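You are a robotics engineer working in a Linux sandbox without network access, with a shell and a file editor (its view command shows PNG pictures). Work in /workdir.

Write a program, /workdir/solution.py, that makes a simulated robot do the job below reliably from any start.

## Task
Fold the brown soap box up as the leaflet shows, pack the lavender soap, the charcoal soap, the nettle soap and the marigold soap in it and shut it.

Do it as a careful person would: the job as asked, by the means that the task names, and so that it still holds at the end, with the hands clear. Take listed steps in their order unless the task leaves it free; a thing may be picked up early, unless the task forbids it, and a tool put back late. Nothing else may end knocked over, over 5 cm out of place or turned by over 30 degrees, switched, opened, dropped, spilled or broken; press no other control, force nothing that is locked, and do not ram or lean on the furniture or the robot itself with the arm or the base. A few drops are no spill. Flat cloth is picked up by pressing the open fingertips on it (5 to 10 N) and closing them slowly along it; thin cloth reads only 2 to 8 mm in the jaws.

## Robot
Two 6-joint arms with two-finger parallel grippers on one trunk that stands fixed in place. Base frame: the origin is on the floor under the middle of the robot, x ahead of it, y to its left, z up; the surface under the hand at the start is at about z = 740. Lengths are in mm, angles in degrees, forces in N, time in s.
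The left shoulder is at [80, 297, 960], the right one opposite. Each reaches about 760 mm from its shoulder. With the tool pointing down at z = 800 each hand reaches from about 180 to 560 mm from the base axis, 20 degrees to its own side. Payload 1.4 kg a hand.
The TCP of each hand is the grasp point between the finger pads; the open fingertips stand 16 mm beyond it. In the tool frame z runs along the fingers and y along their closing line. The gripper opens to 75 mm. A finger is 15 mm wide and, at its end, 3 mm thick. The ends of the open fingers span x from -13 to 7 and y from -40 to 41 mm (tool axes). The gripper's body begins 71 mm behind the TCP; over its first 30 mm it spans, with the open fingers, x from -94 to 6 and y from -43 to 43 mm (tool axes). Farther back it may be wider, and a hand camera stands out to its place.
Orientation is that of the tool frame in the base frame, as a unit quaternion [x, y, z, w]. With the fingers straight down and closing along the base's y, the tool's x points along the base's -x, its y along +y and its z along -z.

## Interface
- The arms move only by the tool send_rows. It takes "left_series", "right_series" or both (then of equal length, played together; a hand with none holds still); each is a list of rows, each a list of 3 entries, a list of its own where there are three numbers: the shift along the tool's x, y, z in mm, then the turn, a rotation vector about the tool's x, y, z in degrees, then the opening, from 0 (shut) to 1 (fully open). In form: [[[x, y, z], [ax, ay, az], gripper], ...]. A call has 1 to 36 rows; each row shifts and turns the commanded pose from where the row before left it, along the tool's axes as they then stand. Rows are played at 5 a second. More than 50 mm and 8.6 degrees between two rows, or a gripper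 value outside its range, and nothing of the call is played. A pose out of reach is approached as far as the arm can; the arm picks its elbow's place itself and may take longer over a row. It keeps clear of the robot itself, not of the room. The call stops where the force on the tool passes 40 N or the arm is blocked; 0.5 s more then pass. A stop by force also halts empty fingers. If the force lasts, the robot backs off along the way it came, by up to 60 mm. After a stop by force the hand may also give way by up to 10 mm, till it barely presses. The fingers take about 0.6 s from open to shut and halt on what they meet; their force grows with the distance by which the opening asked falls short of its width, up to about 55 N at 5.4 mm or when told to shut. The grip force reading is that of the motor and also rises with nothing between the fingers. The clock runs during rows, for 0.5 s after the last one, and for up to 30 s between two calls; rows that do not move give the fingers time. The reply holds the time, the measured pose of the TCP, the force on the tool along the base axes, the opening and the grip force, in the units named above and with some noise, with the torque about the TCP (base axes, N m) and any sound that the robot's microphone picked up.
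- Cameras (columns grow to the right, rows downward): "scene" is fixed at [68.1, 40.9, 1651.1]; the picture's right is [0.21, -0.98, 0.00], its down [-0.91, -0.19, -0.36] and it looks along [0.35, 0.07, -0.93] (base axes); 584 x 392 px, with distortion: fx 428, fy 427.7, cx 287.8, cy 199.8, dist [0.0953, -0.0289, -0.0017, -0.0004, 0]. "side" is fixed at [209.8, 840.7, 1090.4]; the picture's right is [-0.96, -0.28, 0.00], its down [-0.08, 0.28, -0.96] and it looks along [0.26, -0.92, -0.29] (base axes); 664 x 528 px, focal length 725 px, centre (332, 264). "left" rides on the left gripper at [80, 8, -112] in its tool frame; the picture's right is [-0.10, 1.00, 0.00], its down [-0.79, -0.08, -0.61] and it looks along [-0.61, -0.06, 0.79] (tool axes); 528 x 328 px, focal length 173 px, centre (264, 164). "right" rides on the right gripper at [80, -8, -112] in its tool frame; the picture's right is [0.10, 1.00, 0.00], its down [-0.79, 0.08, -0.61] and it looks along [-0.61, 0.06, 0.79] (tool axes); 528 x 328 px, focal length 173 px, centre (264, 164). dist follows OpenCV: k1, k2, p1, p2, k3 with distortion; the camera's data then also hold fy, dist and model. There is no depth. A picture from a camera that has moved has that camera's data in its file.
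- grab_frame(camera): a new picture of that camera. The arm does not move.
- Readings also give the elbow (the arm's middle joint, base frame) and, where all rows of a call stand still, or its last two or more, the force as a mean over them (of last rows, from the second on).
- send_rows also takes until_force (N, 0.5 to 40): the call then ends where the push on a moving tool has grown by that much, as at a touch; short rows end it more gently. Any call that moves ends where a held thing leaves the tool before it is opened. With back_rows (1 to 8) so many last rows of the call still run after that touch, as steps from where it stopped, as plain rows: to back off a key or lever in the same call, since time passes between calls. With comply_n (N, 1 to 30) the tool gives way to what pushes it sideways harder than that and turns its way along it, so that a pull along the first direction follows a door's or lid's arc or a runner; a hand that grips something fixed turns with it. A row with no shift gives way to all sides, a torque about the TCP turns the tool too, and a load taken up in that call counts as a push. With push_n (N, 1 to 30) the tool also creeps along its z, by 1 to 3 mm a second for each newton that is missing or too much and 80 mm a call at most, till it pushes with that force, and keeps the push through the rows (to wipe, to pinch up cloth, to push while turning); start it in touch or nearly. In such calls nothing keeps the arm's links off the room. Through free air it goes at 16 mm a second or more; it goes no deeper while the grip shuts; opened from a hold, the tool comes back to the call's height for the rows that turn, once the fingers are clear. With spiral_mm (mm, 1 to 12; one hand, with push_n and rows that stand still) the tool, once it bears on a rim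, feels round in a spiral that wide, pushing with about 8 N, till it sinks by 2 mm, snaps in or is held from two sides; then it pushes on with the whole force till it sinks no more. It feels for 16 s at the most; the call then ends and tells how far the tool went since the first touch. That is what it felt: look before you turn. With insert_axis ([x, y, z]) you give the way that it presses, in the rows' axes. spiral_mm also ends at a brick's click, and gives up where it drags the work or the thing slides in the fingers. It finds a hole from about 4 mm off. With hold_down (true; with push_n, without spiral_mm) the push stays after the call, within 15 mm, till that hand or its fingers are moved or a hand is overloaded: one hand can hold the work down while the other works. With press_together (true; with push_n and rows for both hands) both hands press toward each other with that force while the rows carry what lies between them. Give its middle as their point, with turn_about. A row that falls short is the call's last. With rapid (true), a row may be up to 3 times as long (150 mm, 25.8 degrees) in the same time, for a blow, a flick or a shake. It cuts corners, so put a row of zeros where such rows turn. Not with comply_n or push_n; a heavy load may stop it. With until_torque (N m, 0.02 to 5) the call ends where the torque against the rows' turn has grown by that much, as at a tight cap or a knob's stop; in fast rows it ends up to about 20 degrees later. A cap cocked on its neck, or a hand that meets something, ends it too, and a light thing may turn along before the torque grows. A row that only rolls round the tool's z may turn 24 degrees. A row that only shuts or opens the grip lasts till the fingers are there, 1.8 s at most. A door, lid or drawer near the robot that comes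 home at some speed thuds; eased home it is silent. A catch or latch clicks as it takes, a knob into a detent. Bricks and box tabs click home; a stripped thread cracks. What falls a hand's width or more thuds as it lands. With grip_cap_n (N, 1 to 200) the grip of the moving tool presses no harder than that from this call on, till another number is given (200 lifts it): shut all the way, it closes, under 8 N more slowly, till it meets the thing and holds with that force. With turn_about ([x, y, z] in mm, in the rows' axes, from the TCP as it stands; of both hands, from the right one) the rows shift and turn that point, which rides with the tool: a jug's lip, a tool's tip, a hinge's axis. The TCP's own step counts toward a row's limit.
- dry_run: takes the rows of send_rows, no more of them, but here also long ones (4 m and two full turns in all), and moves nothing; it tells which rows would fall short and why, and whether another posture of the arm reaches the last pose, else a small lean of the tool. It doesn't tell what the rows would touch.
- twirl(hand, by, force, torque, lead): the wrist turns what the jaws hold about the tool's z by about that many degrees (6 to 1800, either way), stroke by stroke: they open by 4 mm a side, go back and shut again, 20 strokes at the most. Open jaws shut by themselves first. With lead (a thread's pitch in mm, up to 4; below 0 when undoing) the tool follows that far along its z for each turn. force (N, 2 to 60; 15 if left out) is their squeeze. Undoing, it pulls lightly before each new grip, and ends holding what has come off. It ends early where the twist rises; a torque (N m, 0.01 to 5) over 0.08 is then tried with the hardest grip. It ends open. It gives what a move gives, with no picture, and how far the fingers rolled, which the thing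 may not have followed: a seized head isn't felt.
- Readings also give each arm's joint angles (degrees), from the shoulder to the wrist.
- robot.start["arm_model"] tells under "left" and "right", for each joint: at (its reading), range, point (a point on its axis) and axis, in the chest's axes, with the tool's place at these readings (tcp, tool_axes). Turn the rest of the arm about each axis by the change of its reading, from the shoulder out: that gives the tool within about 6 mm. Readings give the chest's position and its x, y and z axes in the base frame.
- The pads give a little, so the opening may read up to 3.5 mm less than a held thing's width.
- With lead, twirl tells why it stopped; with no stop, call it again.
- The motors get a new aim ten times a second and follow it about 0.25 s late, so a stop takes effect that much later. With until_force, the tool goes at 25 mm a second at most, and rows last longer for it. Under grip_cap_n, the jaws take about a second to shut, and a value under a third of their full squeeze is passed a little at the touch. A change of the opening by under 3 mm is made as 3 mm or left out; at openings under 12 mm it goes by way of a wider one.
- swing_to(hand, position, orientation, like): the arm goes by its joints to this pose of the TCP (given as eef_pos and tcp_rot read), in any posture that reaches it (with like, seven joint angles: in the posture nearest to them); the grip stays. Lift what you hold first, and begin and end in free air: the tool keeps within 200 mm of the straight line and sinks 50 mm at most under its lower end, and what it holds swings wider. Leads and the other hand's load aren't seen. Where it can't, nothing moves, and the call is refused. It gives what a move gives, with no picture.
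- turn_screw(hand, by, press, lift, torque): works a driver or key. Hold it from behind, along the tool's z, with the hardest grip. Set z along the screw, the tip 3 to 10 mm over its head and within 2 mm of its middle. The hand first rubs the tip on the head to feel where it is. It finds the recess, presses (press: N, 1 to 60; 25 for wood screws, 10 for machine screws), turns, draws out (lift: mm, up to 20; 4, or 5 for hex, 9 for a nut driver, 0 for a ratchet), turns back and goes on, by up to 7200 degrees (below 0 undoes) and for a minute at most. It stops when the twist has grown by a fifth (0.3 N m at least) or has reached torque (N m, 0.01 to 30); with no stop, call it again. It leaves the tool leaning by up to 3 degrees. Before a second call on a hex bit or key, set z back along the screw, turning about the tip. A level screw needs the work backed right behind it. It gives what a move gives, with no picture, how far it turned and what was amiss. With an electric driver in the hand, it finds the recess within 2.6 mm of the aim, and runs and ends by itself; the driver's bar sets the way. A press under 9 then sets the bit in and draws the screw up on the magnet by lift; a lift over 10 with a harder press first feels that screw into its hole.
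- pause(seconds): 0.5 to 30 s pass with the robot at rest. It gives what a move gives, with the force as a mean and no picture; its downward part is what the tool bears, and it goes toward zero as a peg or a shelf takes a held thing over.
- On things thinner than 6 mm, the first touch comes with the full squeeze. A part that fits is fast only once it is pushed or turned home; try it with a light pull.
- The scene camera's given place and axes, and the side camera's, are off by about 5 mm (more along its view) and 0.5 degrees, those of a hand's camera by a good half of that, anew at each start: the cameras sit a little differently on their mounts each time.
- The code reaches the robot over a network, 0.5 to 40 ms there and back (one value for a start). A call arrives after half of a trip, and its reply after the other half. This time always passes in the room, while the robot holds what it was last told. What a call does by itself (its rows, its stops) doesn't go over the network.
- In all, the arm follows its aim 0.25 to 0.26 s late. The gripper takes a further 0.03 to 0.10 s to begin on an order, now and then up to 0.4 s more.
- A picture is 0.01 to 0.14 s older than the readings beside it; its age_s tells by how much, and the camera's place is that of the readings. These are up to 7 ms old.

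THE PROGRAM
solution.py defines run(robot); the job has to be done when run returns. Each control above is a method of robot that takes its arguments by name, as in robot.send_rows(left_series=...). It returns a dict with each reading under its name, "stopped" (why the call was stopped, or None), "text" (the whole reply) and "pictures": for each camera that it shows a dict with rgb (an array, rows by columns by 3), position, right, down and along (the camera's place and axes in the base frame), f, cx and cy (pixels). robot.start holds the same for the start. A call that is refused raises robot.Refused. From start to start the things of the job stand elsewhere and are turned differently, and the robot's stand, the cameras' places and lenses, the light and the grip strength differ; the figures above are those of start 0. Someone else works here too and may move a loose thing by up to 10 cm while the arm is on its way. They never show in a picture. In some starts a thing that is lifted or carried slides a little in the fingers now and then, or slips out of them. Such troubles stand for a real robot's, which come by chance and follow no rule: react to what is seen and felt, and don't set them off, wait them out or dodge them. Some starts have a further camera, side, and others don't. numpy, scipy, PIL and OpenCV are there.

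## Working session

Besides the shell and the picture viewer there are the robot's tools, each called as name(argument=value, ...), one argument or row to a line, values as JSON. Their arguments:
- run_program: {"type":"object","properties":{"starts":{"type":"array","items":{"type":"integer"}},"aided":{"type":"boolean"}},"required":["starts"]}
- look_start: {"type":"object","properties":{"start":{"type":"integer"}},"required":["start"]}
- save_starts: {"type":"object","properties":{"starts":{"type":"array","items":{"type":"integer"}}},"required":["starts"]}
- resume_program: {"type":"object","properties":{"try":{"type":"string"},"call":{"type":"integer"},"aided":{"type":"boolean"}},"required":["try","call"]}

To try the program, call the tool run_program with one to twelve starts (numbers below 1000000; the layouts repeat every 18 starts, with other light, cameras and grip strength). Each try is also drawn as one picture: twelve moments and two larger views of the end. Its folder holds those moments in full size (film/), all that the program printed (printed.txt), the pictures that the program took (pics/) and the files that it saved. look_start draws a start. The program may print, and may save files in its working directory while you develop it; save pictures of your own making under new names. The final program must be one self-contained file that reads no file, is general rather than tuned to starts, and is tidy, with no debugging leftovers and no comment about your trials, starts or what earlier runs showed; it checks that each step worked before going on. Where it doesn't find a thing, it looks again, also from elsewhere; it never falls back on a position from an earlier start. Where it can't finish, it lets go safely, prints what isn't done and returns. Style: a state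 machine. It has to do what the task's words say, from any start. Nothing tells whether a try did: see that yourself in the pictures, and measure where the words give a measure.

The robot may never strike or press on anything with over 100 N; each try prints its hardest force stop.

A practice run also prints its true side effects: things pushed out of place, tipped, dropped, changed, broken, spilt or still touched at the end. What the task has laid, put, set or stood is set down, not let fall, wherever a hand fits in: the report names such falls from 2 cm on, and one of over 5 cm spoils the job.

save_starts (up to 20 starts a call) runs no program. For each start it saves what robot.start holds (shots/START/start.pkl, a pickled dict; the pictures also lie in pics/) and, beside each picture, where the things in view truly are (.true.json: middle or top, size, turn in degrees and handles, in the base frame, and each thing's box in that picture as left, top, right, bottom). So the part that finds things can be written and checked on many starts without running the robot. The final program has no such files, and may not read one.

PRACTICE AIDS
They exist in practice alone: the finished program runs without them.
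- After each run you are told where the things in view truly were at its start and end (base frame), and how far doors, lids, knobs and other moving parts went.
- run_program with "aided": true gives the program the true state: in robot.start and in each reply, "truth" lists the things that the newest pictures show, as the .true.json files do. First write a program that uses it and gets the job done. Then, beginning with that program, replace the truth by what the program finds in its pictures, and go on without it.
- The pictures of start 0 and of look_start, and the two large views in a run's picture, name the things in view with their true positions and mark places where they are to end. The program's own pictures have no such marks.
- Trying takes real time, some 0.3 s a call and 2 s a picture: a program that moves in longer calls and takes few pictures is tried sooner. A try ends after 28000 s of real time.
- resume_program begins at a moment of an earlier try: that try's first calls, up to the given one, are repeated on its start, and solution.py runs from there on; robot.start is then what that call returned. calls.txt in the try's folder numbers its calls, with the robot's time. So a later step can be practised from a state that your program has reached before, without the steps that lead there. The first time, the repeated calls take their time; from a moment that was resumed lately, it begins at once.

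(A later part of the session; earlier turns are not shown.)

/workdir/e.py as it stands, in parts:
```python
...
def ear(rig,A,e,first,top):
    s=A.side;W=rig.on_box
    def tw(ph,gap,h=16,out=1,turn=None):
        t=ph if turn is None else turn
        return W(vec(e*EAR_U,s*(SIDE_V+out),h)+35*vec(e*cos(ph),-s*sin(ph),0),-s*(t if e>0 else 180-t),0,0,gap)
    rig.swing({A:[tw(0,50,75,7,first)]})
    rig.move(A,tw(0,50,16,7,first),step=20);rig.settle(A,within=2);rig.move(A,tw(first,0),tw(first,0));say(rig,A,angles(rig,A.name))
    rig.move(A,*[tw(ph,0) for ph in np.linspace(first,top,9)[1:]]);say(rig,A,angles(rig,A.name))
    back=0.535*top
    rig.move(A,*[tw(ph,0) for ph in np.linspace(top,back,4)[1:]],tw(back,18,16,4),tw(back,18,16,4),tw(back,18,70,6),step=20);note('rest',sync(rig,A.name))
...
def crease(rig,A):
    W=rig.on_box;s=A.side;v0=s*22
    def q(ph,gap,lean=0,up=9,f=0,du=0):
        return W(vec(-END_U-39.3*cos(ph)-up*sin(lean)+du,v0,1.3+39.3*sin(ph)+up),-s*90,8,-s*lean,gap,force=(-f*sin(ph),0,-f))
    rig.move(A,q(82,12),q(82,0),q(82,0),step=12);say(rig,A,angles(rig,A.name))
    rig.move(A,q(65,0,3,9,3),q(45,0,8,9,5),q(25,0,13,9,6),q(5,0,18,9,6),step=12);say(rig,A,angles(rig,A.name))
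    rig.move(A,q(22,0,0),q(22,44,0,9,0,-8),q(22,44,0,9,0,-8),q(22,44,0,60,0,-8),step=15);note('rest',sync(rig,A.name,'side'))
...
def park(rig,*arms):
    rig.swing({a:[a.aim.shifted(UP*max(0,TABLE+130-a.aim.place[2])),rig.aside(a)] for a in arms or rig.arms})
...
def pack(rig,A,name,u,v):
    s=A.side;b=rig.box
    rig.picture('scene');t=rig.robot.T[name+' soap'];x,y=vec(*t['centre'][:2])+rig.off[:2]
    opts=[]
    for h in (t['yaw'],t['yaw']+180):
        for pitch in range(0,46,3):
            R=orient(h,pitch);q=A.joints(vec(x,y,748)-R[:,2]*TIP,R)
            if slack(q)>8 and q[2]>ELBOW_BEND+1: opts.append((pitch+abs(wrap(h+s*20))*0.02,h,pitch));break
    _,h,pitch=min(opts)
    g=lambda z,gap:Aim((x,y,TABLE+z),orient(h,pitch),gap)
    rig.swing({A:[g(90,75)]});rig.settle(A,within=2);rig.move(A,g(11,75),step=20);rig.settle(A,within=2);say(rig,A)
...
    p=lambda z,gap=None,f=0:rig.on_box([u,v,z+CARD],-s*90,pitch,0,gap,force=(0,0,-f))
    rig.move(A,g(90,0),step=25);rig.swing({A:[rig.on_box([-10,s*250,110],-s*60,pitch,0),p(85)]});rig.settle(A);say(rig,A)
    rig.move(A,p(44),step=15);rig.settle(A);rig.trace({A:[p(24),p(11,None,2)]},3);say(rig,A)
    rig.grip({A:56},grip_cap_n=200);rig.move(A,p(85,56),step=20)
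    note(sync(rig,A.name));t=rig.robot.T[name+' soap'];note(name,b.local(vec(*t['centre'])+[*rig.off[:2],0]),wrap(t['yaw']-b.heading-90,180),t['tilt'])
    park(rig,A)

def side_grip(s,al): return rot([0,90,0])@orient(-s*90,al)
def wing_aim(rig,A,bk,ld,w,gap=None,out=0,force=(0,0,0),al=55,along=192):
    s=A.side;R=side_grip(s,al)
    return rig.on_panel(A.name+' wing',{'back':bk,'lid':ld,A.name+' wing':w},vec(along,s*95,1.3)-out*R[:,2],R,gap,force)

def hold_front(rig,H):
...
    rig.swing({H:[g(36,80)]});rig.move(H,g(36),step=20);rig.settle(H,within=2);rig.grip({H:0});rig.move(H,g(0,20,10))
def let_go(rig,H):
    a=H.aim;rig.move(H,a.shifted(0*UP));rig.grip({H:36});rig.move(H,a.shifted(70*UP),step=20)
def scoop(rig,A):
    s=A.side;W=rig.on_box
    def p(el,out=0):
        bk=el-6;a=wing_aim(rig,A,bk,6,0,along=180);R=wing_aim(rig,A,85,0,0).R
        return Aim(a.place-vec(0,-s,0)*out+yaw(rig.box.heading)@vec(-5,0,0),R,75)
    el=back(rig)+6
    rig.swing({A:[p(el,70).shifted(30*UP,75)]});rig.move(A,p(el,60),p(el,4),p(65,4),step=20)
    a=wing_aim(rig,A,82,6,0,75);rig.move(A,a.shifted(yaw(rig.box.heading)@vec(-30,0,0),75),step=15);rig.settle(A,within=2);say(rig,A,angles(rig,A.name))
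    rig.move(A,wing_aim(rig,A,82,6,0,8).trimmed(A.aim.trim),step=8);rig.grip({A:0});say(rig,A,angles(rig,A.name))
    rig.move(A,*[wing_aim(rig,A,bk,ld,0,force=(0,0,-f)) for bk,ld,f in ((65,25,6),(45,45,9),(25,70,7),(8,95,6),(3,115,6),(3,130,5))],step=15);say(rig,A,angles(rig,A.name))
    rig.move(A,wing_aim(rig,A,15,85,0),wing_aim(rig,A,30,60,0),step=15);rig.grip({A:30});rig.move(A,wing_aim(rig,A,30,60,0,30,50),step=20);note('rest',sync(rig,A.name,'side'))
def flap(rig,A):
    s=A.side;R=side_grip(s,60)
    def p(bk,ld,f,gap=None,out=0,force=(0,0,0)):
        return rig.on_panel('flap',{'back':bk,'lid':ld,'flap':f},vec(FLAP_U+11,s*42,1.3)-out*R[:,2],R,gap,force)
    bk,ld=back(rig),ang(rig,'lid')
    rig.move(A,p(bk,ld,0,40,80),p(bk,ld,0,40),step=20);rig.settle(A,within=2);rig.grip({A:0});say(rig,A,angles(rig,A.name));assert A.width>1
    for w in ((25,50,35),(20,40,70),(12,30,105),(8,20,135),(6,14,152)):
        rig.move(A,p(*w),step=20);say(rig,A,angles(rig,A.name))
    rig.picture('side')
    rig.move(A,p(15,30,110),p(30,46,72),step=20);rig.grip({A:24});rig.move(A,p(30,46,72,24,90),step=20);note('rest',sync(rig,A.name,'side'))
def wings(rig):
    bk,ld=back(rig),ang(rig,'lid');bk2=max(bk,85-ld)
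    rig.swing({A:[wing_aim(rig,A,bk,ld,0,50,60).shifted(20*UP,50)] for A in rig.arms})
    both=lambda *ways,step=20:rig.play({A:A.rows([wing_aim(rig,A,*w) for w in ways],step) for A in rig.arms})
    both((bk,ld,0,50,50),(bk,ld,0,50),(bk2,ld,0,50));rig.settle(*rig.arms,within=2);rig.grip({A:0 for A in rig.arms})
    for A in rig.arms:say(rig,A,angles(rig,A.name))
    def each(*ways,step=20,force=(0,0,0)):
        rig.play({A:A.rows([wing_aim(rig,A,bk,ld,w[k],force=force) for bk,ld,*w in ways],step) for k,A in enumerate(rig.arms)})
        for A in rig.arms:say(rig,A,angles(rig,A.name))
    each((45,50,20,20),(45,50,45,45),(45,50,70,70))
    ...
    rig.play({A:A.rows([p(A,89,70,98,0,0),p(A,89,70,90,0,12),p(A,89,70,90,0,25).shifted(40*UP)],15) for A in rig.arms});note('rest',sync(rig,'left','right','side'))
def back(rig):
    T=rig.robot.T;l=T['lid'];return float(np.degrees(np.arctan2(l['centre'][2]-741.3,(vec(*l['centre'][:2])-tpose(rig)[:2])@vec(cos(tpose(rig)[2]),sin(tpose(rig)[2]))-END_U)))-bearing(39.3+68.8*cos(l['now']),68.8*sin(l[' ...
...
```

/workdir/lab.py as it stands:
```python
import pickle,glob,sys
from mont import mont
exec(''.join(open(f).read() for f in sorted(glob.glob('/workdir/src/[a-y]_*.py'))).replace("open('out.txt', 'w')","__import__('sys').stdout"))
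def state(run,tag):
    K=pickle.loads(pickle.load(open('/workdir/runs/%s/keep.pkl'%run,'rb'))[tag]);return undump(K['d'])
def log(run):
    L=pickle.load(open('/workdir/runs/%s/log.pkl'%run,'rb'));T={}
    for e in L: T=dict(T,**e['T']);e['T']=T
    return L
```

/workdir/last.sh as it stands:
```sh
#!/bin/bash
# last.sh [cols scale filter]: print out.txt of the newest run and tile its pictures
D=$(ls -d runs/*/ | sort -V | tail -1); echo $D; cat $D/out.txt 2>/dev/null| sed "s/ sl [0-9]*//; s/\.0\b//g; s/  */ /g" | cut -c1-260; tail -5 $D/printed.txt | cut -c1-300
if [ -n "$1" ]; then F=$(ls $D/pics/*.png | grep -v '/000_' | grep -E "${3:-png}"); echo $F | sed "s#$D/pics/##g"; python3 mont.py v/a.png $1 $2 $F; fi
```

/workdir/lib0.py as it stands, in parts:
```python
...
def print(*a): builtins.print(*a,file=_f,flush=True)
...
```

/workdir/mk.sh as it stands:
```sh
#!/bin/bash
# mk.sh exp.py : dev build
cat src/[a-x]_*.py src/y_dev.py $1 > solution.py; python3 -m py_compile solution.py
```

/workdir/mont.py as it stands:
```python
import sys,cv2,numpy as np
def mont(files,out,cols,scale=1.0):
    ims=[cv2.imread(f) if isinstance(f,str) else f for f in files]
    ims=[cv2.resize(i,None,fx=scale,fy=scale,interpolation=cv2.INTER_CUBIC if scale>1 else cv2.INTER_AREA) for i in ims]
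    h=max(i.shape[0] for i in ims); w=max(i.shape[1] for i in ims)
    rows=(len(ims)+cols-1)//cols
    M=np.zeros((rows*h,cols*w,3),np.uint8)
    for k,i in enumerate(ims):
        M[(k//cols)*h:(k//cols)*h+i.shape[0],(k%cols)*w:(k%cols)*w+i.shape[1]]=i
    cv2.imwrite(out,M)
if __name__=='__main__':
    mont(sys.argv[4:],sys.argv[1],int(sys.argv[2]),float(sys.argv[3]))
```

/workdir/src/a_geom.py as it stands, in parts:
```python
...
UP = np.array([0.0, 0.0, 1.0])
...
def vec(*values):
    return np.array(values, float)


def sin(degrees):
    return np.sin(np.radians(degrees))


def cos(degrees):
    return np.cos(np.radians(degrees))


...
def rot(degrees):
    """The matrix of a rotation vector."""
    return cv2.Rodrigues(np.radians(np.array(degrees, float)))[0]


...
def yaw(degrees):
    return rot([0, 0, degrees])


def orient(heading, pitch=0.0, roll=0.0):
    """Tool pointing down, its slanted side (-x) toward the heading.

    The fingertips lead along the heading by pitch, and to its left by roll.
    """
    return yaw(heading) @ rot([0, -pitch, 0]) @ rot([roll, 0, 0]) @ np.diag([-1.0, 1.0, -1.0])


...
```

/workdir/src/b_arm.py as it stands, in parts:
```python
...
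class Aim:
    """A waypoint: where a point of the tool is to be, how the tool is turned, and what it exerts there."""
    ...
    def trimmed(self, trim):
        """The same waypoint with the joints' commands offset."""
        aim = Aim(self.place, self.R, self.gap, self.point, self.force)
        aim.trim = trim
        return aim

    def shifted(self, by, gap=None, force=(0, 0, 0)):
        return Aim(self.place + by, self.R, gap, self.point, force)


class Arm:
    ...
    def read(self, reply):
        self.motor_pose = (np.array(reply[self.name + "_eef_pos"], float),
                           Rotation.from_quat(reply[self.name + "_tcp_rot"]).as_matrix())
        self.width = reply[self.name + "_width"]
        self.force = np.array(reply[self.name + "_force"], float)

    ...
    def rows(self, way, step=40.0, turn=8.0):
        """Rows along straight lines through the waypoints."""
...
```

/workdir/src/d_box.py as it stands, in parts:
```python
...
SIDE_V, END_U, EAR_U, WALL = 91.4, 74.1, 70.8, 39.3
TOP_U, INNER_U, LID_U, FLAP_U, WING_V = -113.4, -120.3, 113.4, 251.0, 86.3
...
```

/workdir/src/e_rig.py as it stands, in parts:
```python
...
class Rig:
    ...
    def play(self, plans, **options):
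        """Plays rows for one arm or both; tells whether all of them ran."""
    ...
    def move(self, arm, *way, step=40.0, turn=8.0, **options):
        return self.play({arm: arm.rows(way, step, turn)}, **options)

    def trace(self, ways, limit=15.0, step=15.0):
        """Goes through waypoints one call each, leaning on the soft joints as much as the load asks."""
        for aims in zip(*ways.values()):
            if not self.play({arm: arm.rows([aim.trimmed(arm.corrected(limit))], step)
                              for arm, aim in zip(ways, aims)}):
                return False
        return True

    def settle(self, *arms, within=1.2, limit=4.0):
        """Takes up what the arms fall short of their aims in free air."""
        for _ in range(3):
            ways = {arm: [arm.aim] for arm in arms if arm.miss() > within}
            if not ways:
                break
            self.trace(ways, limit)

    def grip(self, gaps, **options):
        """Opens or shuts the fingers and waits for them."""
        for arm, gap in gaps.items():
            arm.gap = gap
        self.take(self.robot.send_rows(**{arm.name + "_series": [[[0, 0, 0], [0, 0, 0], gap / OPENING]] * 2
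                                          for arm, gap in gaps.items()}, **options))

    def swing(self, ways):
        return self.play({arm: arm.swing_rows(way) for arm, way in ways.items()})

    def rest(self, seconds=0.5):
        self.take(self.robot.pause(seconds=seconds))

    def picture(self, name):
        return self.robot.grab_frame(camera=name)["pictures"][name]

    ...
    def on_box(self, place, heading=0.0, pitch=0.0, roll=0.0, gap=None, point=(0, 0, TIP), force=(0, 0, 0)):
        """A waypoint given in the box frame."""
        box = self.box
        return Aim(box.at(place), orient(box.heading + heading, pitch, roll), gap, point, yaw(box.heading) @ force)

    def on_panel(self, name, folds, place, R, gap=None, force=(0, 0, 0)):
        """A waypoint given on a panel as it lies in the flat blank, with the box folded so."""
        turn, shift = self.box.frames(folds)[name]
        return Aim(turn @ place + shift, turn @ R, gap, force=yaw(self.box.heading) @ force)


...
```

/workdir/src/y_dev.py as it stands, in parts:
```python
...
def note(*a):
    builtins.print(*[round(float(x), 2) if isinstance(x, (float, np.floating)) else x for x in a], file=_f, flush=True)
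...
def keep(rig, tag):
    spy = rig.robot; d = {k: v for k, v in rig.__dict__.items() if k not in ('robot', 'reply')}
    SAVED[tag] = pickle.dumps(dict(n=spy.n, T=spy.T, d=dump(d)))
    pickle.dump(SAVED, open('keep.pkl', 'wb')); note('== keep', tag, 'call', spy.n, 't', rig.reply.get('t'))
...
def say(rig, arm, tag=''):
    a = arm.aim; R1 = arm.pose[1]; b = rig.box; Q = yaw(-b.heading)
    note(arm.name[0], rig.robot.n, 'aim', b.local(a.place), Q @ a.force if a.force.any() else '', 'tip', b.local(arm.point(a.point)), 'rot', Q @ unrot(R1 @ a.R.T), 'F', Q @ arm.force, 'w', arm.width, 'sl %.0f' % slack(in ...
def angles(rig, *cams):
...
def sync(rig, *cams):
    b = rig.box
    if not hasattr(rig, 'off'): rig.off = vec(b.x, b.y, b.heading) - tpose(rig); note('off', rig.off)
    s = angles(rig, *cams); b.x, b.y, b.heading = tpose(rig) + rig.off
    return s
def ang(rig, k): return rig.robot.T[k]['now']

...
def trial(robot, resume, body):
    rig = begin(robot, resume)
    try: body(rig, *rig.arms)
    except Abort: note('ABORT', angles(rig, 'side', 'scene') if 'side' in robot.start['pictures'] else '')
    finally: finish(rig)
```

```bash
cd /workdir
python3 - <<'E'
s=open('x4.py').read()
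i=s.index("def side_grip");j=s.index("def back(")
s=s[:i]+'''def side_grip(s,al): return rot([0,90,0])@orient(-s*90,al)
def wing_aim(rig,A,bk,ld,w,gap=None,out=0,force=(0,0,0),al=68,along=182):
    s=A.side;R=side_grip(s,al)
    return rig.on_panel(A.name+' wing',{'back':bk,'lid':ld,A.name+' wing':w},vec(along,s*94,1.3)-out*R[:,2],R,gap,force)
def hold_front(rig,H):
    g=lambda gap,z=20,f=0:rig.on_box([-END_U+3.4,H.side*60,z],-H.side*90,20,0,gap,force=(0,0,-f))
    rig.swing({H:[g(36,80)]});rig.move(H,g(36),step=20);rig.settle(H,within=2);rig.grip({H:0});rig.move(H,g(0,20,10))
def let_go(rig,H):
    a=H.aim;rig.move(H,a.shifted(0*UP));rig.grip({H:36});rig.move(H,a.shifted(70*UP),step=20)
def scoop(rig,A,el,r,v,back=5,al=60):
    return rig.on_box(vec(END_U+r*cos(el)-back,A.side*v,r*sin(el)),-A.side*90,al,A.side*0,75)
def flap(rig,A):
    s=A.side;R=side_grip(s,60)
    def p(bk,ld,f,gap=None,out=0,force=(0,0,0)):
        return rig.on_panel('flap',{'back':bk,'lid':ld,'flap':f},vec(FLAP_U+11,s*42,1.3)-out*R[:,2],R,gap,force)
    el=back(rig)+4;S=lambda *a:scoop(rig,A,*a)
    rig.swing({A:[S(el,110,170).shifted(30*UP,75)]});rig.move(A,S(el,110,160),S(el,110,98),S(65,115,98,15),S(88,135,90,32),S(88,185,70,32),S(88,188,42,32),step=20);rig.settle(A,within=2);say(rig,A,angles(rig,A.name))
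    rig.move(A,p(80,8,0,8).trimmed(A.aim.trim),step=8);rig.grip({A:0});say(rig,A,angles(rig,A.name));assert A.width>1
    for w in ((65,10,35),(50,10,75),(38,8,110),(32,8,124)):
        rig.move(A,p(*w),step=20);say(rig,A,angles(rig,A.name))
    rig.move(A,p(36,7,90),p(40,6,62),step=20);rig.grip({A:24});rig.move(A,p(40,6,62,24,90),step=20);note('rest',sync(rig,A.name,'side'))
def wings(rig):
    el=back(rig)+4
    rig.swing({A:[scoop(rig,A,el,108,170).shifted(30*UP,75)] for A in rig.arms})
    rig.play({A:A.rows([scoop(rig,A,*w) for w in ((el,108,160),(el,108,98),(65,108,98,15),(88,108,94,32,68))],20) for A in rig.arms});rig.settle(*rig.arms,within=2)
    rig.play({A:A.rows([wing_aim(rig,A,80,8,0,8).trimmed(A.aim.trim)],8) for A in rig.arms});rig.grip({A:0 for A in rig.arms})
    for A in rig.arms:say(rig,A,angles(rig,A.name))
    def each(*ways,step=20,f=0):
        rig.play({A:A.rows([wing_aim(rig,A,bk,ld,w[k],force=(0,0,-f)) for bk,ld,*w in ways],step) for k,A in enumerate(rig.arms)})
        for A in rig.arms:say(rig,A,angles(rig,A.name))
    each((70,22,0,0),f=3);each((55,38,0,0),f=4.5);each((48,45,0,0),f=2.5)
    each((58,32,20,20),(58,32,45,45),(58,32,65,65))
    each((58,32,95,50),(58,32,125,40));rig.picture('side');each((58,32,70,60),(58,32,55,95),(58,32,50,125))
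    each((58,32,62,62),(45,25,62,62))
    rig.grip({A:20 for A in rig.arms});rig.play({A:A.rows([wing_aim(rig,A,45,25,62,20,60)],20) for A in rig.arms});note('rest',sync(rig,'left','right','side'))
def close(rig):
    def p(A,bk,ld,w,f=0,out=0,push=0):
        s=A.side;a=rig.on_panel(A.name+' wing',{'back':bk,'lid':ld,A.name+' wing':w},vec(203,s*108,-3-out),np.eye(3))
        el=bk+ld
        return Aim(a.place,orient(rig.box.heading,20,-s*28),0,force=yaw(rig.box.heading)@vec(-push*sin(el),-s*f,push*cos(el)))
    bk,ld=back(rig),ang(rig,'lid');w0={A:ang(rig,A.name+' lid wing') for A in rig.arms}
    rig.swing({A:[p(A,bk,ld,w0[A],0,15).shifted(vec(0,A.side*30,20),0)] for A in rig.arms})
    rig.play({A:A.rows([p(A,bk,ld,w0[A],0,6)],15) for A in rig.arms});rig.settle(*rig.arms,within=2)
    for w in ((bk+2,ld+1,75,2),(bk+4,ld+2,90,4),(55,30,98,5),(68,40,98,5,0,.5),(81,50,98,5,0,.7),(90,60,98,5,0,1),(90,70,96,5,0,1)):
        rig.trace({A:[p(A,*w)] for A in rig.arms},3)
        for A in rig.arms:say(rig,A,angles(rig,A.name))
        if w[1] in(30,50,70):rig.picture('side')
    rig.play({A:A.rows([p(A,90,70,96,0,0),p(A,90,70,90,0,12),p(A,90,70,90,0,25).shifted(40*UP)],15) for A in rig.arms});note('rest',sync(rig,'left','right','side'))
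'''+s[j:]
s=s.replace("rig.grip({A:0},grip_cap_n=25);say(rig,A);note(rig.reply[A.name+'_grasp_force'])","rig.grip({A:0},grip_cap_n=25)").replace("rig.settle(A,within=2);say(rig,A)\n    rig.grip({A:0},grip","rig.settle(A,within=2)\n    rig.grip({A:0},grip").replace("p(85)]});rig.settle(A);say(rig,A)","p(85)]});rig.settle(A)")
open('x4.py','w').write(s)
E
cat > e9.py <<'E'
def body(rig,L,R):
    hold_front(rig,L);flap(rig,R);park(rig,R);let_go(rig,L);park(rig)
    rig.rest();note(sync(rig,'side','scene'));keep(rig,'flap')
    pack(rig,R,'marigold',34,-44);pack(rig,L,'lavender',34,42);pack(rig,R,'nettle',-23,-43);pack(rig,L,'charcoal',-23,42)
    rig.rest();note(sync(rig,'side','scene'));keep(rig,'packed')
    wings(rig)
    rig.rest();keep(rig,'wings')
    close(rig)
    rig.rest();keep(rig,'close')
def run(robot): trial(robot,('050_start9','lid'),body)
E
cat x1.py x4.py e9.py > e.py; ./mk.sh e.py
```

```text
(no output)
```

resume_program(
  try="050_start9",
  call=382,
  aided=true,
)

```text
start 9: the program ran to its end; ended at 618 s after 198 calls; force stops 0; side effects: none; picture: runs/056_start9/film.png
truly, at the start (base frame, mm): brown soap box middle [374.0, 34.0, 741.0], turned -86.0 degrees; lavender soap middle [606.0, 240.0, 752.0], turned -57.0 degrees; brown soap box inside top [376.0, 34.0, 743.0], turned -86.0 degrees; charcoal soap middle [328.0, 259.0, 752.0], turned 31.0 degrees; nettle soap middle [359.0, -174.0, 752.0], turned 147.0 degrees; marigold soap middle [561.0, -206.0, 752.0], turned 85.0 degrees; brown soap box right front ear middle [287.0, -84.0, 741.0], turned to 0.0 degrees (shut 90.0, open 0.0); brown soap box right side middle [382.0, -77.0, 741.0], turned to 0.0 degrees (shut 90.0, open 0.0); brown soap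 box left front ear middle [271.0, 138.0, 741.0], turned to 0.0 degrees (shut 90.0, open 0.0); brown soap box front wall middle [280.0, 27.0, 741.0], turned to -0.0 degrees (shut 90.0, open 0.0); brown soap box wall top middle [258.0, 25.0, 741.0], turned to -0.0 degrees (shut 90.0, open 0.0); brown soap box left side middle [366.0, 145.0, 741.0], turned to 0.0 degrees (shut 90.0, open 0.0); brown soap box inner wall middle [235.0, 24.0, 741.0], turned to -0.0 degrees (shut 90.0, open 0.0); brown soap box right back ear middle [475.0, -70.0, 741.0], turned to 0.0 degrees (shut 90.0, open 0.0); brown soap box back wall middle [467.0, 41.0, 741.0], turned to -0.0 degrees (shut 90.0, open 0.0); brown soap box left back ear middle [459.0, 151.0, 741.0], turned to 0.0 degrees (shut 90.0, open 0.0)
truly, at the end (base frame, mm): brown soap box middle [367.0, 32.0, 741.0], turned -95.0 degrees; lavender soap middle [409.0, 76.0, 755.0], turned -91.0 degrees; brown soap box inside top [369.0, 32.0, 743.0], turned -95.0 degrees; charcoal soap middle [346.0, 78.0, 755.0], turned -96.0 degrees; nettle soap middle [337.0, -6.0, 755.0], turned -95.0 degrees; marigold soap middle [401.0, -7.0, 755.0], turned -95.0 degrees; brown soap box right lid wing middle [362.0, -55.0, 795.0], turned to 87.0 degrees (shut 90.0, open 0.0); brown soap box left lid wing middle [376.0, 120.0, 795.0], turned to 87.1 degrees (shut 90.0, open 0.0); brown soap box left side middle [375.0, 124.0, 761.0], turned to 89.9 degrees (shut 90.0, open 0.0); brown soap box right side middle [360.0, -59.0, 761.0], turned to 89.8 degrees (shut 90.0, open 0.0); brown soap box lid middle [377.0, 32.0, 807.0], turned to 66.7 degrees (shut 90.0, open 0.0); brown soap box lid flap middle [301.0, 38.0, 826.0], turned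 to 55.8 degrees (shut 90.0, open 0.0); brown soap box wall top middle [296.0, 38.0, 781.0], turned to 84.4 degrees (shut 90.0, open 0.0); brown soap box inner wall middle [300.0, 38.0, 762.0], turned to 94.5 degrees (shut 90.0, open 0.0); brown soap box front wall middle [293.0, 38.0, 761.0], turned to 89.2 degrees (shut 90.0, open 0.0); gift crate middle [408.0, 450.0, 756.0], turned -90.0 degrees
truly, parts that move: brown soap box right front ear turns from 90 (shut) to 0 (open) degrees: 0 at the start, 0 to 89.5 on the way, 89.5 at the end; brown soap box right side turns from 90 (shut) to 0 (open) degrees: 0 at the start, 0 to 89.9 on the way, 89.8 at the end; brown soap box left front ear turns from 90 (shut) to 0 (open) degrees: 0 at the start, 0 to 0 on the way, 0 at the end; brown soap box front wall turns from 90 (shut) to 0 (open) degrees: -0 at the start, -0 to 90.4 on the way, 89.2 at the end; brown soap box wall top turns from 90 (shut) to 0 (open) degrees: -0 at the start, -0 to 86 on the way, 84.4 at the end; brown soap box left side turns from 90 (shut) to 0 (open) degrees: 0 at the start, 0 to 89.9 on the way, 89.9 at the end; brown soap box inner wall turns from 90 (shut) to 0 (open) degrees: -0 at the start, -0 to 95.2 on the way, 94.5 at the end; brown soap box right back ear turns from 90 (shut) to 0 (open) degrees: 0 at the start, 0 to 91.7 on the way, 91.4 at the end
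```

```bash
cd /workdir; ./last.sh 3 0.6 side
```

```text
runs/056_start9/
r 394 aim [ 48.7 -42. 187.9] tip [ 49.3 -41.5 189.1] rot [ 0.1 -0.2 0. ] F [ 1.6 -0.2 0.6] w 75 [BW=79 FW=90 IW=95 LBE=90 LS=90 L=12 RLW=1 RS=90 WT=86 box=346,20,742/3/0]
r 397 aim [ 86.1 -42. 188.5] tip [ 85.3 -39.1 188.9] rot [-0.6 -0.2 0.4] F [ 2. -0.7 1. ] w 2 [L=13 LF=-3 box=345,20,741/3/0]
r 399 aim [122.6 -42. 180.2] tip [123.5 -38.2 182.9] rot [ 0.3 -0.8 0. ] F [6.1 0.4 0. ] w 2 [BW=64 L=14 LF=32 RBE=92 box=345,20,741/2/0]
r 401 aim [160.4 -42. 158.3] tip [161.6 -38.3 163.5] rot [ 0.6 -0.5 0.4] F [ 0.2 -0.4 2.4] w 2 [BW=51 L=11 LF=72]
r 403 aim [190.6 -42. 129. ] tip [192. -37.5 136.3] rot [ 0.8 -1.1 0.5] F [-3.9 -2.6 2.2] w 2 [BW=40 L=9 LF=108]
r 405 aim [202.3 -42. 113.6] tip [204. -37.1 121.6] rot [ 1.1 -0.8 0.7] F [-2.7 -0.7 2.8] w 2 [BW=34 L=8 LF=122]
rest [BW=40 L=6 LF=61]
[FW=89 IW=94 WT=84 box=346,19,741/2/0]
== keep flap call 418 t 461.7
r 438 aim [ 34. -44. 13.6] [ 0. 0. -2.] tip [ 32.8 -45.4 13.3] rot [-0.6 0.5 -0. ] F [3.5 5.2 3.3] w 45 
[BW=39]
marigold [ 32.8 -38.1 15. ] 0.17 0
l 458 aim [34. 42. 13.6] [ 0. 0. -2.] tip [33.1 45.3 12.7] rot [0.1 0.2 0.5] F [-5.9 3.2 4.4] w 45.2 
[LBE=85 box=349,20,741/0/0]
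lavender [29.9 46.1 15. ] 3.17 0
r 480 aim [-23. -43. 13.6] [ 0. 0. -2.] tip [-24.1 -43.9 12.1] rot [-0.6 0.4 0.2] F [0.8 0.5 0.2] w 45.2 
[]
nettle [-22.9 -43.1 15. ] 0.17 0
l 502 aim [-23. 42. 13.6] [ 0. 0. -2.] tip [-23.9 42.2 14.2] rot [0. 0.3 0.1] F [ 3.4 -3.7 0.6] w 45.2 
[]
charcoal [-23.1 42.9 15. ] 0.17 0
[]
== keep packed call 509 t 572.4
l 517 aim [ 83.3 94. 108.6] tip [ 81.4 94.8 109.9] rot [-0. 0.7 0.1] F [-1.8 0.3 1.4] w 2 [BW=67 LBE=89 L=20 RLW=-0 box=337,8,741/0/0]
r 518 aim [ 83.3 -94. 108.6] tip [ 80. -93.6 107.1] rot [-0.5 1.1 -0.3] F [-1.5 0.7 1. ] w 2.5 []
l 520 aim [ 85.1 94. 106.8] [ 0. 0. -3.] tip [ 85.6 95.5 104.9] rot [0.2 1.6 0.2] F [ 0. -1.8 3.1] w 2 [BW=52 L=38]
r 521 aim [ 85.1 -94. 106.8] [ 0. 0. -3.] tip [ 84. -92.3 101.9] rot [-0.1 1.6 -0.5] F [-2.3 0.2 3.6] w 2.5 []
l 523 aim [ 93.1 94. 102. ] [ 0. 0. -4.5] tip [89.7 95.2 98.9] rot [0.2 1.7 0.5] F [-0.2 0.3 3.3] w 2 [BW=41 L=51 RLW=0]
r 524 aim [ 93.1 -94. 102. ] [ 0. 0. -4.5] tip [ 88.4 -91.8 96. ] rot [-0.3 1.7 -0.5] F [-4.5 -1.2 4.5] w 2.5 []
l 526 aim [96.8 94. 99. ] [ 0. 0. -2.5] tip [92. 94.7 96.7] rot [-0. 2. 0.5] F [-1.1 -0.3 3.8] w 2 [BW=36 L=55 RLW=-0]
r 527 aim [ 96.8 -94. 99. ] [ 0. 0. -2.5] tip [ 91.9 -92.8 94.1] rot [-0.3 1.9 -0.4] F [-6.9 -0.3 1.9] w 2.5 []
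l 529 aim [ 87.9 89.6 103.2] tip [103.4 105.8 108.2] rot [-0.4 -1.5 4.3] F [ 5.9 1.5 -0.4] w 2 [BW=52 LLW=88 L=39 RLW=40 box=353,68,742/-19/0]
r 530 aim [ 87.9 -89.6 103.2] tip [ 72.2 -63.7 103.2] rot [ 0.6 -0.3 8.3] F [-5.3 -2.9 0.5] w 7.2 []
l 532 aim [ 88.6 81.9 103.2] tip [ 90.2 73.5 108.5] rot [-0.9 -0.3 -1.5] F [-2.5 2.8 2.6] w 2.8 [BW=47 LLW=128 L=40 LF=60 RLW=35 box=341,29,742/-8/0]
r 533 aim [ 90. -92.2 103.2] tip [ 82.9 -86.7 100.9] rot [0.9 0.6 1.9] F [-0.2 -2.8 -0.5] w 5.5 []
l 536 aim [ 89. 91.2 103.2] tip [108.3 112. 109.2] rot [-0.5 -1. 6.9] F [5. 0.9 0.2] w 2 [BW=52 LLW=74 L=37 LF=58 RBE=91 RLW=104 box=355,67,742/-17/0]
r 537 aim [ 88.6 -81.9 103.2] tip [ 73.8 -66.5 103.6] rot [0.8 1.2 2.7] F [-7.1 -5.7 1.4] w 2 []
l 539 aim [119. 89.9 95.9] tip [132.7 100.1 103.9] rot [-0.2 -2.3 3.1] F [-1.5 1.1 1.4] w 2 [BW=39 LLW=71 L=34 LF=56 RLW=55 box=367,31,747/-5/4]
r 540 aim [119. -89.9 95.9] tip [130.8 -85. 107.3] rot [ 0.1 -4.9 0.2] F [-3.1 -0.7 -4.5] w 2 []
rest [BW=42 LLW=67 L=24 RLW=54 box=368,32,741/-4/0]
== keep wings call 546 t 601.8
l 553 aim [114.6 96.1 119.7] [ 0. -2. 0.] tip [115. 95.3 115.1] rot [-0.1 0.2 -0. ] F [ 4.6 1.1 -0.2] w 0 [BW=45 LLW=78 L=25 RLW=67 box=368,33,741/-4/0]
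r 554 aim [114.6 -96.1 119.7] [-0. 2. 0.] tip [116. -96.8 120.1] rot [ 0.2 -0.5 0.2] F [7.1 1.8 0.2] w 0 []
l 556 aim [107. 90.6 121.7] [ 0. -4. 0.] tip [106.7 90.6 117.8] rot [-0.1 0.4 0. ] F [-2.7 3.8 -1.1] w 0 [BW=48 LLW=90 L=26 RLW=86]
r 557 aim [107. -90.6 121.7] [-0. 4. 0.] tip [106.9 -87.8 122.1] rot [-0.1 0. 0.3] F [ 5.5 -2. -2.3] w 0 []
l 559 aim [ 82.4 87.5 124.7] [-0. -5. 0.] tip [ 81.9 88.7 123.8] rot [ 0.6 -0.1 0.3] F [ 5.5 4.2 -0.3] w 0 [BW=60 LLW=92 RLW=89]
r 560 aim [ 82.4 -87.5 124.7] [0. 5. 0.] tip [ 81.1 -87.9 125.4] rot [-0.2 0.1 0.1] F [ 4.3 -3.1 -0.4] w 0 []
l 563 aim [ 40.1 87.5 116.1] [-0.5 -5. -0.2] tip [ 41.2 88.2 118.2] rot [ 0.1 -0.4 0.6] F [-4. 6.3 -1.4] w 0 [BW=71 LLW=93 L=37 box=367,33,741/-4/0]
r 564 aim [ 40.1 -87.5 116.1] [-0.5 5. -0.2] tip [ 41.5 -88.2 116.2] rot [-0.2 -0.7 -0.2] F [ 1.7 -3.4 1.4] w 0 []
l 566 aim [ 4.8 87.5 93.2] [-0.5 -5. -0.5] tip [ 1.2 86.8 93.2] rot [-0.1 1.3 -0.5] F [6.9 3.9 0.3] w 0 [LLW=100 L=51 box=367,32,741/-5/0]
r 567 aim [ 4.8 -87.5 93.2] [-0.5 5. -0.5] tip [ 2.5 -88.2 90.7] rot [-0.3 0.5 0.2] F [ 4.1 -2.4 -0.3] w 0 [RFE=90]
l 570 aim [-14.5 87.5 66.3] [-0.5 -5. -0.9] tip [-13.8 85.7 70.2] rot [-0.5 -0.2 -0.3] F [3.5 2.9 0. ] w 0 [LBE=90 LLW=102 L=58 RLW=90]
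r 571 aim [-14.5 -87.5 66.3] [-0.5 5. -0.9] tip [-11.9 -88.2 71.3] rot [ 0.2 -0.3 -0.4] F [ 1.6 -3.7 2.6] w 0 []
l 573 aim [-17.6 88.3 50.5] [-0.3 -5. -0.9] tip [-18.3 86.5 50.9] rot [-0.6 -0.2 -0.1] F [1.9 3.2 1.5] w 0 [LLW=101 L=69 box=367,33,741/-5/0]
r 574 aim [-17.6 -88.3 50.5] [-0.3 5. -0.9] tip [-16.1 -87.3 51.4] rot [ 0.4 -0.4 -0.1] F [-0.9 -5.6 2.4] w 0 []
rest [LLW=87 L=67 RLW=87 box=367,32,741/-5/0]
== keep close call 580 t 617.6
467_side.png 474_side.png 566_side.png 592_side.png 603_side.png 620_side.png 627_side.png 634_side.png 638_side.png
```

```bash
cd /workdir; cp x4.py x4_056.py
cat >> x4.py <<'E'
def tuck(rig,A,H):
    s=A.side;W=rig.on_box
    def h(ld,f,r=30,up=0):
        return W(vec(END_U-r*sin(ld),-s*35,41.9+r*cos(ld)+up),s*50,10,0,0,force=(-0.3*f,0,-f))
    def t(ld,fl,f=0,out=0,down=0,d=22):
        a=rig.on_panel('flap',{'back':90,'lid':ld,'flap':fl},vec(FLAP_U+d,s*30,-3-out),np.eye(3))
        return Aim(a.place,orient(rig.box.heading-s*90,8,s*-15*-1*-1),0,force=yaw(rig.box.heading)@vec(f,0,-down))
    ld,fl=ang(rig,'lid'),ang(rig,'lid flap')
    rig.swing({H:[h(ld,0,30,70)],A:[t(ld,fl,0,25).shifted(50*UP,0)]})
    rig.move(H,h(ld,0,30,6),h(ld,4),step=15);rig.move(A,t(ld,fl,0,8),step=15);rig.settle(A,within=2);say(rig,A,angles(rig,A.name))
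    for w in ((ld,75,2),(ld,92,4),(ld+3,103,5),(ld+8,103,5,0,2,17),(80,100,5,0,3,12)):
        rig.trace({A:[t(*w)]},3);say(rig,A,angles(rig,A.name,'side'))
    rig.move(A,t(80,100,0,0,0,12),t(80,100,0,25,0,12).shifted(20*UP),step=15);note(sync(rig,A.name,'side'))
    rig.move(H,h(80,0),h(80,0,30,80),step=20);park(rig,H)
    p=lambda z,f=0:W([-50,s*10,z],-s*45,10,0,0,force=(0,0,-f))
    rig.move(A,p(100),p(64),step=20)
    for z,f in((52,4),(44,8),(42,14),(42,20)):
        rig.move(A,p(z,f),step=10);say(rig,A,angles(rig,A.name))
    rig.move(A,p(42),p(100),step=20);note(sync(rig,A.name,'side'));park(rig,A)
    for i in range(3):rig.rest(10);note(sync(rig,'scene','side'))
E
sed -i 's/8,s\*-15\*-1\*-1)/8,s*15)/' x4.py
python3 - <<'E'
from lab import *
print(orient(90,8,-15)[:,2])
E
cat > e9.py <<'E'
def body(rig,L,R):
    tuck(rig,R,L)
    keep(rig,'shut')
def run(robot): trial(robot,('056_start9','close'),body)
E
cat x1.py x4.py e9.py > e.py; ./mk.sh e.py
```

```text
[ 0.3  0.1 -1. ]
```

resume_program(
  try="056_start9",
  call=580,
  aided=true,
)

```text
start 9: the program ran to its end; ended at 622 s after 2 calls; force stops 0; side effects: none; picture: runs/057_start9/film.png
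truly, at the start (base frame, mm): brown soap box middle [374.0, 34.0, 741.0], turned -86.0 degrees; lavender soap middle [606.0, 240.0, 752.0], turned -57.0 degrees; brown soap box inside top [376.0, 34.0, 743.0], turned -86.0 degrees; charcoal soap middle [328.0, 259.0, 752.0], turned 31.0 degrees; nettle soap middle [359.0, -174.0, 752.0], turned 147.0 degrees; marigold soap middle [561.0, -206.0, 752.0], turned 85.0 degrees; brown soap box right front ear middle [287.0, -84.0, 741.0], turned to 0.0 degrees (shut 90.0, open 0.0); brown soap box right side middle [382.0, -77.0, 741.0], turned to 0.0 degrees (shut 90.0, open 0.0); brown soap box left front ear middle [271.0, 138.0, 741.0], turned to 0.0 degrees (shut 90.0, open 0.0); brown soap box front wall middle [280.0, 27.0, 741.0], turned to -0.0 degrees (shut 90.0, open 0.0); brown soap box wall top middle [258.0, 25.0, 741.0], turned to -0.0 degrees (shut 90.0, open 0.0); brown soap box left side middle [366.0, 145.0, 741.0], turned to 0.0 degrees (shut 90.0, open 0.0); brown soap box inner wall middle [235.0, 24.0, 741.0], turned to -0.0 degrees (shut 90.0, open 0.0); brown soap box right back ear middle [475.0, -70.0, 741.0], turned to 0.0 degrees (shut 90.0, open 0.0); brown soap box back wall middle [467.0, 41.0, 741.0], turned to -0.0 degrees (shut 90.0, open 0.0); brown soap box left back ear middle [459.0, 151.0, 741.0], turned to 0.0 degrees (shut 90.0, open 0.0)
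truly, at the end (base frame, mm): brown soap box middle [365.0, 30.0, 741.0], turned -92.0 degrees; lavender soap middle [400.0, 74.0, 755.0], turned -91.0 degrees; brown soap box inside top [366.0, 30.0, 743.0], turned -92.0 degrees; charcoal soap middle [343.0, 74.0, 755.0], turned -93.0 degrees; nettle soap middle [337.0, -10.0, 755.0], turned -93.0 degrees; marigold soap middle [399.0, -9.0, 755.0], turned -93.0 degrees; brown soap box lid middle [375.0, 29.0, 801.0], turned to 75.8 degrees (shut 90.0, open 0.0); brown soap box left lid wing middle [371.0, 117.0, 788.0], turned to 87.1 degrees (shut 90.0, open 0.0); brown soap box left back ear middle [438.0, 96.0, 761.0], turned to 89.3 degrees (shut 90.0, open 0.0); brown soap box lid flap middle [297.0, 32.0, 812.0], turned to 55.7 degrees (shut 90.0, open 0.0); brown soap box back wall middle [440.0, 27.0, 761.0], turned to 87.1 degrees (shut 90.0, open 0.0); brown soap box left side middle [368.0, 121.0, 761.0], turned to 89.9 degrees (shut 90.0, open 0.0); brown soap box wall top middle [294.0, 32.0, 781.0], turned to 84.4 degrees (shut 90.0, open 0.0); brown soap box right back ear middle [432.0, -42.0, 761.0], turned to 91.4 degrees (shut 90.0, open 0.0); brown soap box right lid wing middle [365.0, -58.0, 788.0], turned to 87.0 degrees (shut 90.0, open 0.0); brown soap box front wall middle [290.0, 32.0, 761.0], turned to 89.2 degrees (shut 90.0, open 0.0)
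truly, parts that move: brown soap box right front ear turns from 90 (shut) to 0 (open) degrees: 0 at the start, 0 to 0 on the way, 0 at the end; brown soap box right side turns from 90 (shut) to 0 (open) degrees: 0 at the start, 0 to 89.9 on the way, 89.8 at the end; brown soap box left front ear turns from 90 (shut) to 0 (open) degrees: 0 at the start, 0 to 0 on the way, 0 at the end; brown soap box front wall turns from 90 (shut) to 0 (open) degrees: -0 at the start, -0 to 90.4 on the way, 89.2 at the end; brown soap box wall top turns from 90 (shut) to 0 (open) degrees: -0 at the start, -0 to 86 on the way, 84.4 at the end; brown soap box left side turns from 90 (shut) to 0 (open) degrees: 0 at the start, 0 to 89.9 on the way, 89.9 at the end; brown soap box inner wall turns from 90 (shut) to 0 (open) degrees: -0 at the start, -0 to -0 on the way, -0 at the end; brown soap box right back ear turns from 90 (shut) to 0 (open) degrees: 0 at the start, 0 to 91.7 on the way, 91.4 at the end
```

```bash
cd /workdir; ./last.sh 4 0.5 side
```

```text
runs/057_start9/
 ! 582 None ['left hand out of reach, approached as far as the arm can: row 2 (row 2: the arm would meet the other arm; short by 9 mm and 0 degrees)']
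ABORT 
ls: cannot access 'runs/057_start9//pics/*.png': No such file or directory
Traceback (most recent call last):
  File "/workdir/mont.py", line 12, in <module>
    mont(sys.argv[4:],sys.argv[1],int(sys.argv[2]),float(sys.argv[3]))
    ~~~~^^^^^^^^^^^^^^^^^^^^^^^^^^^^^^^^^^^^^^^^^^^^^^^^^^^^^^^^^^^^^^
  File "/workdir/mont.py", line 5, in mont
    h=max(i.shape[0] for i in ims); w=max(i.shape[1] for i in ims)
ValueError: max() iterable argument is empty
```

```bash
cd /workdir; python3 - <<'E'
s=open('x4.py').read()
s=s.replace("vec(END_U-r*sin(ld),-s*35,41.9+r*cos(ld)+up),s*50,10,0,0","vec(END_U-r*sin(ld),-s*55,41.9+r*cos(ld)+up),0,8,s*25,0")
s=s.replace("vec(FLAP_U+d,s*30,-3-out)","vec(FLAP_U+d,s*40,-3-out)").replace("orient(rig.box.heading-s*90,8,s*15)","orient(rig.box.heading-s*90,28,s*12)")
s=s.replace("    rig.swing({H:[h(ld,0,30,70)]","    rig.swing({a:[a.aim.shifted(50*UP)] for a in rig.arms})\n    rig.swing({H:[h(ld,0,30,70)]")
open('x4.py','w').write(s)
E
cat x1.py x4.py e9.py > e.py; ./mk.sh e.py
```

```text
(no output)
```

resume_program(
  try="056_start9",
  call=580,
  aided=true,
)

```text
start 9: the program ran to its end; ended at 679 s after 49 calls; force stops 0; side effects: none; picture: runs/058_start9/film.png
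truly, at the start (base frame, mm): brown soap box middle [374.0, 34.0, 741.0], turned -86.0 degrees; lavender soap middle [606.0, 240.0, 752.0], turned -57.0 degrees; brown soap box inside top [376.0, 34.0, 743.0], turned -86.0 degrees; charcoal soap middle [328.0, 259.0, 752.0], turned 31.0 degrees; nettle soap middle [359.0, -174.0, 752.0], turned 147.0 degrees; marigold soap middle [561.0, -206.0, 752.0], turned 85.0 degrees; brown soap box right front ear middle [287.0, -84.0, 741.0], turned to 0.0 degrees (shut 90.0, open 0.0); brown soap box right side middle [382.0, -77.0, 741.0], turned to 0.0 degrees (shut 90.0, open 0.0); brown soap box left front ear middle [271.0, 138.0, 741.0], turned to 0.0 degrees (shut 90.0, open 0.0); brown soap box front wall middle [280.0, 27.0, 741.0], turned to -0.0 degrees (shut 90.0, open 0.0); brown soap box wall top middle [258.0, 25.0, 741.0], turned to -0.0 degrees (shut 90.0, open 0.0); brown soap box left side middle [366.0, 145.0, 741.0], turned to 0.0 degrees (shut 90.0, open 0.0); brown soap box inner wall middle [235.0, 24.0, 741.0], turned to -0.0 degrees (shut 90.0, open 0.0); brown soap box right back ear middle [475.0, -70.0, 741.0], turned to 0.0 degrees (shut 90.0, open 0.0); brown soap box back wall middle [467.0, 41.0, 741.0], turned to -0.0 degrees (shut 90.0, open 0.0); brown soap box left back ear middle [459.0, 151.0, 741.0], turned to 0.0 degrees (shut 90.0, open 0.0)
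truly, at the end (base frame, mm): brown soap box middle [367.0, 30.0, 741.0], turned -91.0 degrees; brown soap box inside top [369.0, 30.0, 743.0], turned -91.0 degrees; charcoal soap middle [345.0, 74.0, 755.0], turned -93.0 degrees; gift crate middle [408.0, 450.0, 756.0], turned -90.0 degrees; brown soap box left side middle [370.0, 121.0, 761.0], turned to 89.8 degrees (shut 90.0, open 0.0); brown soap box left lid wing middle [374.0, 118.0, 767.0], turned to 87.1 degrees (shut 90.0, open 0.0); brown soap box lid flap middle [291.0, 32.0, 786.0], turned to -14.2 degrees (shut 90.0, open 0.0); brown soap box right side middle [365.0, -62.0, 761.0], turned to 89.8 degrees (shut 90.0, open 0.0); brown soap box right lid wing middle [370.0, -58.0, 767.0], turned to 87.1 degrees (shut 90.0, open 0.0); brown soap box wall top middle [296.0, 32.0, 781.0], turned to 84.4 degrees (shut 90.0, open 0.0); brown soap box front wall middle [293.0, 32.0, 761.0], turned to 89.2 degrees (shut 90.0, open 0.0); brown soap box lid middle [375.0, 30.0, 781.0], turned to 92.5 degrees (shut 90.0, open 0.0); brown soap box back wall middle [443.0, 28.0, 761.0], turned to 86.6 degrees (shut 90.0, open 0.0)
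truly, parts that move: brown soap box right front ear turns from 90 (shut) to 0 (open) degrees: 0 at the start, 0 to 89.5 on the way, 89.5 at the end; brown soap box right side turns from 90 (shut) to 0 (open) degrees: 0 at the start, 0 to 89.8 on the way, 89.8 at the end; brown soap box left front ear turns from 90 (shut) to 0 (open) degrees: 0 at the start, 0 to 0 on the way, 0 at the end; brown soap box front wall turns from 90 (shut) to 0 (open) degrees: -0 at the start, -0 to 89.3 on the way, 89.2 at the end; brown soap box wall top turns from 90 (shut) to 0 (open) degrees: -0 at the start, -0 to 84.4 on the way, 84.4 at the end; brown soap box left side turns from 90 (shut) to 0 (open) degrees: 0 at the start, 0 to 89.9 on the way, 89.8 at the end; brown soap box inner wall turns from 90 (shut) to 0 (open) degrees: -0 at the start, -0 to 94.5 on the way, 94.5 at the end; brown soap box right back ear turns from 90 (shut) to 0 (open) degrees: 0 at the start, 0 to 89.4 on the way, 89.2 at the end
```

```bash
cd /workdir; ./last.sh 4 0.5 side
```

```text
runs/058_start9/
r 587 aim [-78. -40. 92.] tip [-77.8 -39.2 92.7] rot [-0. -0.1 0.2] F [ 1.6 2.3 -0.5] w 0 [BW=88 FW=89 LLW=87 LS=90 L=76 LF=56 RFE=90 RLW=87 RS=90 WT=84 box=365,30,741/-2/0]
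r 590 aim [-69.7 -40. 78.9] [2. 0. 0.] tip [-59.5 -37.4 84.3] rot [ 0.7 -1.9 -0.6] F [-4. -4. 1.6] w 0 [IW=94]
r 593 aim [-64.6 -40. 74.6] [4. 0. 0.] tip [-58.1 -37.8 79.3] rot [ 0.7 -1.1 -0.7] F [-5.7 -2.6 3.3] w 0 [BW=87 L=78]
r 596 aim [-62.3 -40. 65.6] [5. 0. 0.] tip [-56.3 -37.3 68.7] rot [ 0.2 -1.3 -0.4] F [-4.6 -3.8 1.5] w 0 [BW=86 L=85 box=367,30,741/-1/0]
r 599 aim [-63.8 -40. 58.7] [ 5. 0. -2.] tip [-58.6 -38.1 61.6] rot [ 0.5 -1. 0. ] F [-0.9 0.2 5.3] w 0 [BW=87 L=86 LF=50]
r 602 aim [-65.7 -40. 52.5] [ 5. 0. -3.] tip [-60.9 -37.8 55.3] rot [ 0.8 -0.9 -0.2] F [-4.4 -4.1 4.4] w 0 [L=89 LF=35]
[L=88 LF=40]
r 610 aim [-50. -10. 52.] [ 0. 0. -4.] tip [-50.4 -6.6 57. ] rot [ 0.7 -0.6 0.7] F [-0.1 0.5 4.3] w 0 [BW=86 LF=44 RBE=89]
r 612 aim [-50. -10. 44.] [ 0. 0. -8.] tip [-52.7 -6.5 49.4] rot [ 0.6 -0.2 0.4] F [-2.1 -2.8 7.5] w 0 [BW=88 L=89 LF=21]
r 614 aim [-50. -10. 42.] [ 0. 0. -14.] tip [-52.6 -6.6 44.2] rot [ 0.6 -0.2 0.4] F [-0.5 0.5 12.5] w 0 [BW=87 L=92 LF=-14]
r 616 aim [-50. -10. 42.] [ 0. 0. -20.] tip [-52.5 -7.3 34.4] rot [-0. 0.2 0.4] F [ 0.8 0.9 13.6] w 0 [L=96 LF=-68]
[LF=-66]
[L=92 LF=-14]
[]
[]
== keep shut call 629 t 679.4
655_side.png 658_side.png 661_side.png 664_side.png 667_side.png 670_side.png 684_side.png 689_side.png 692_side.png 695_side.png
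```

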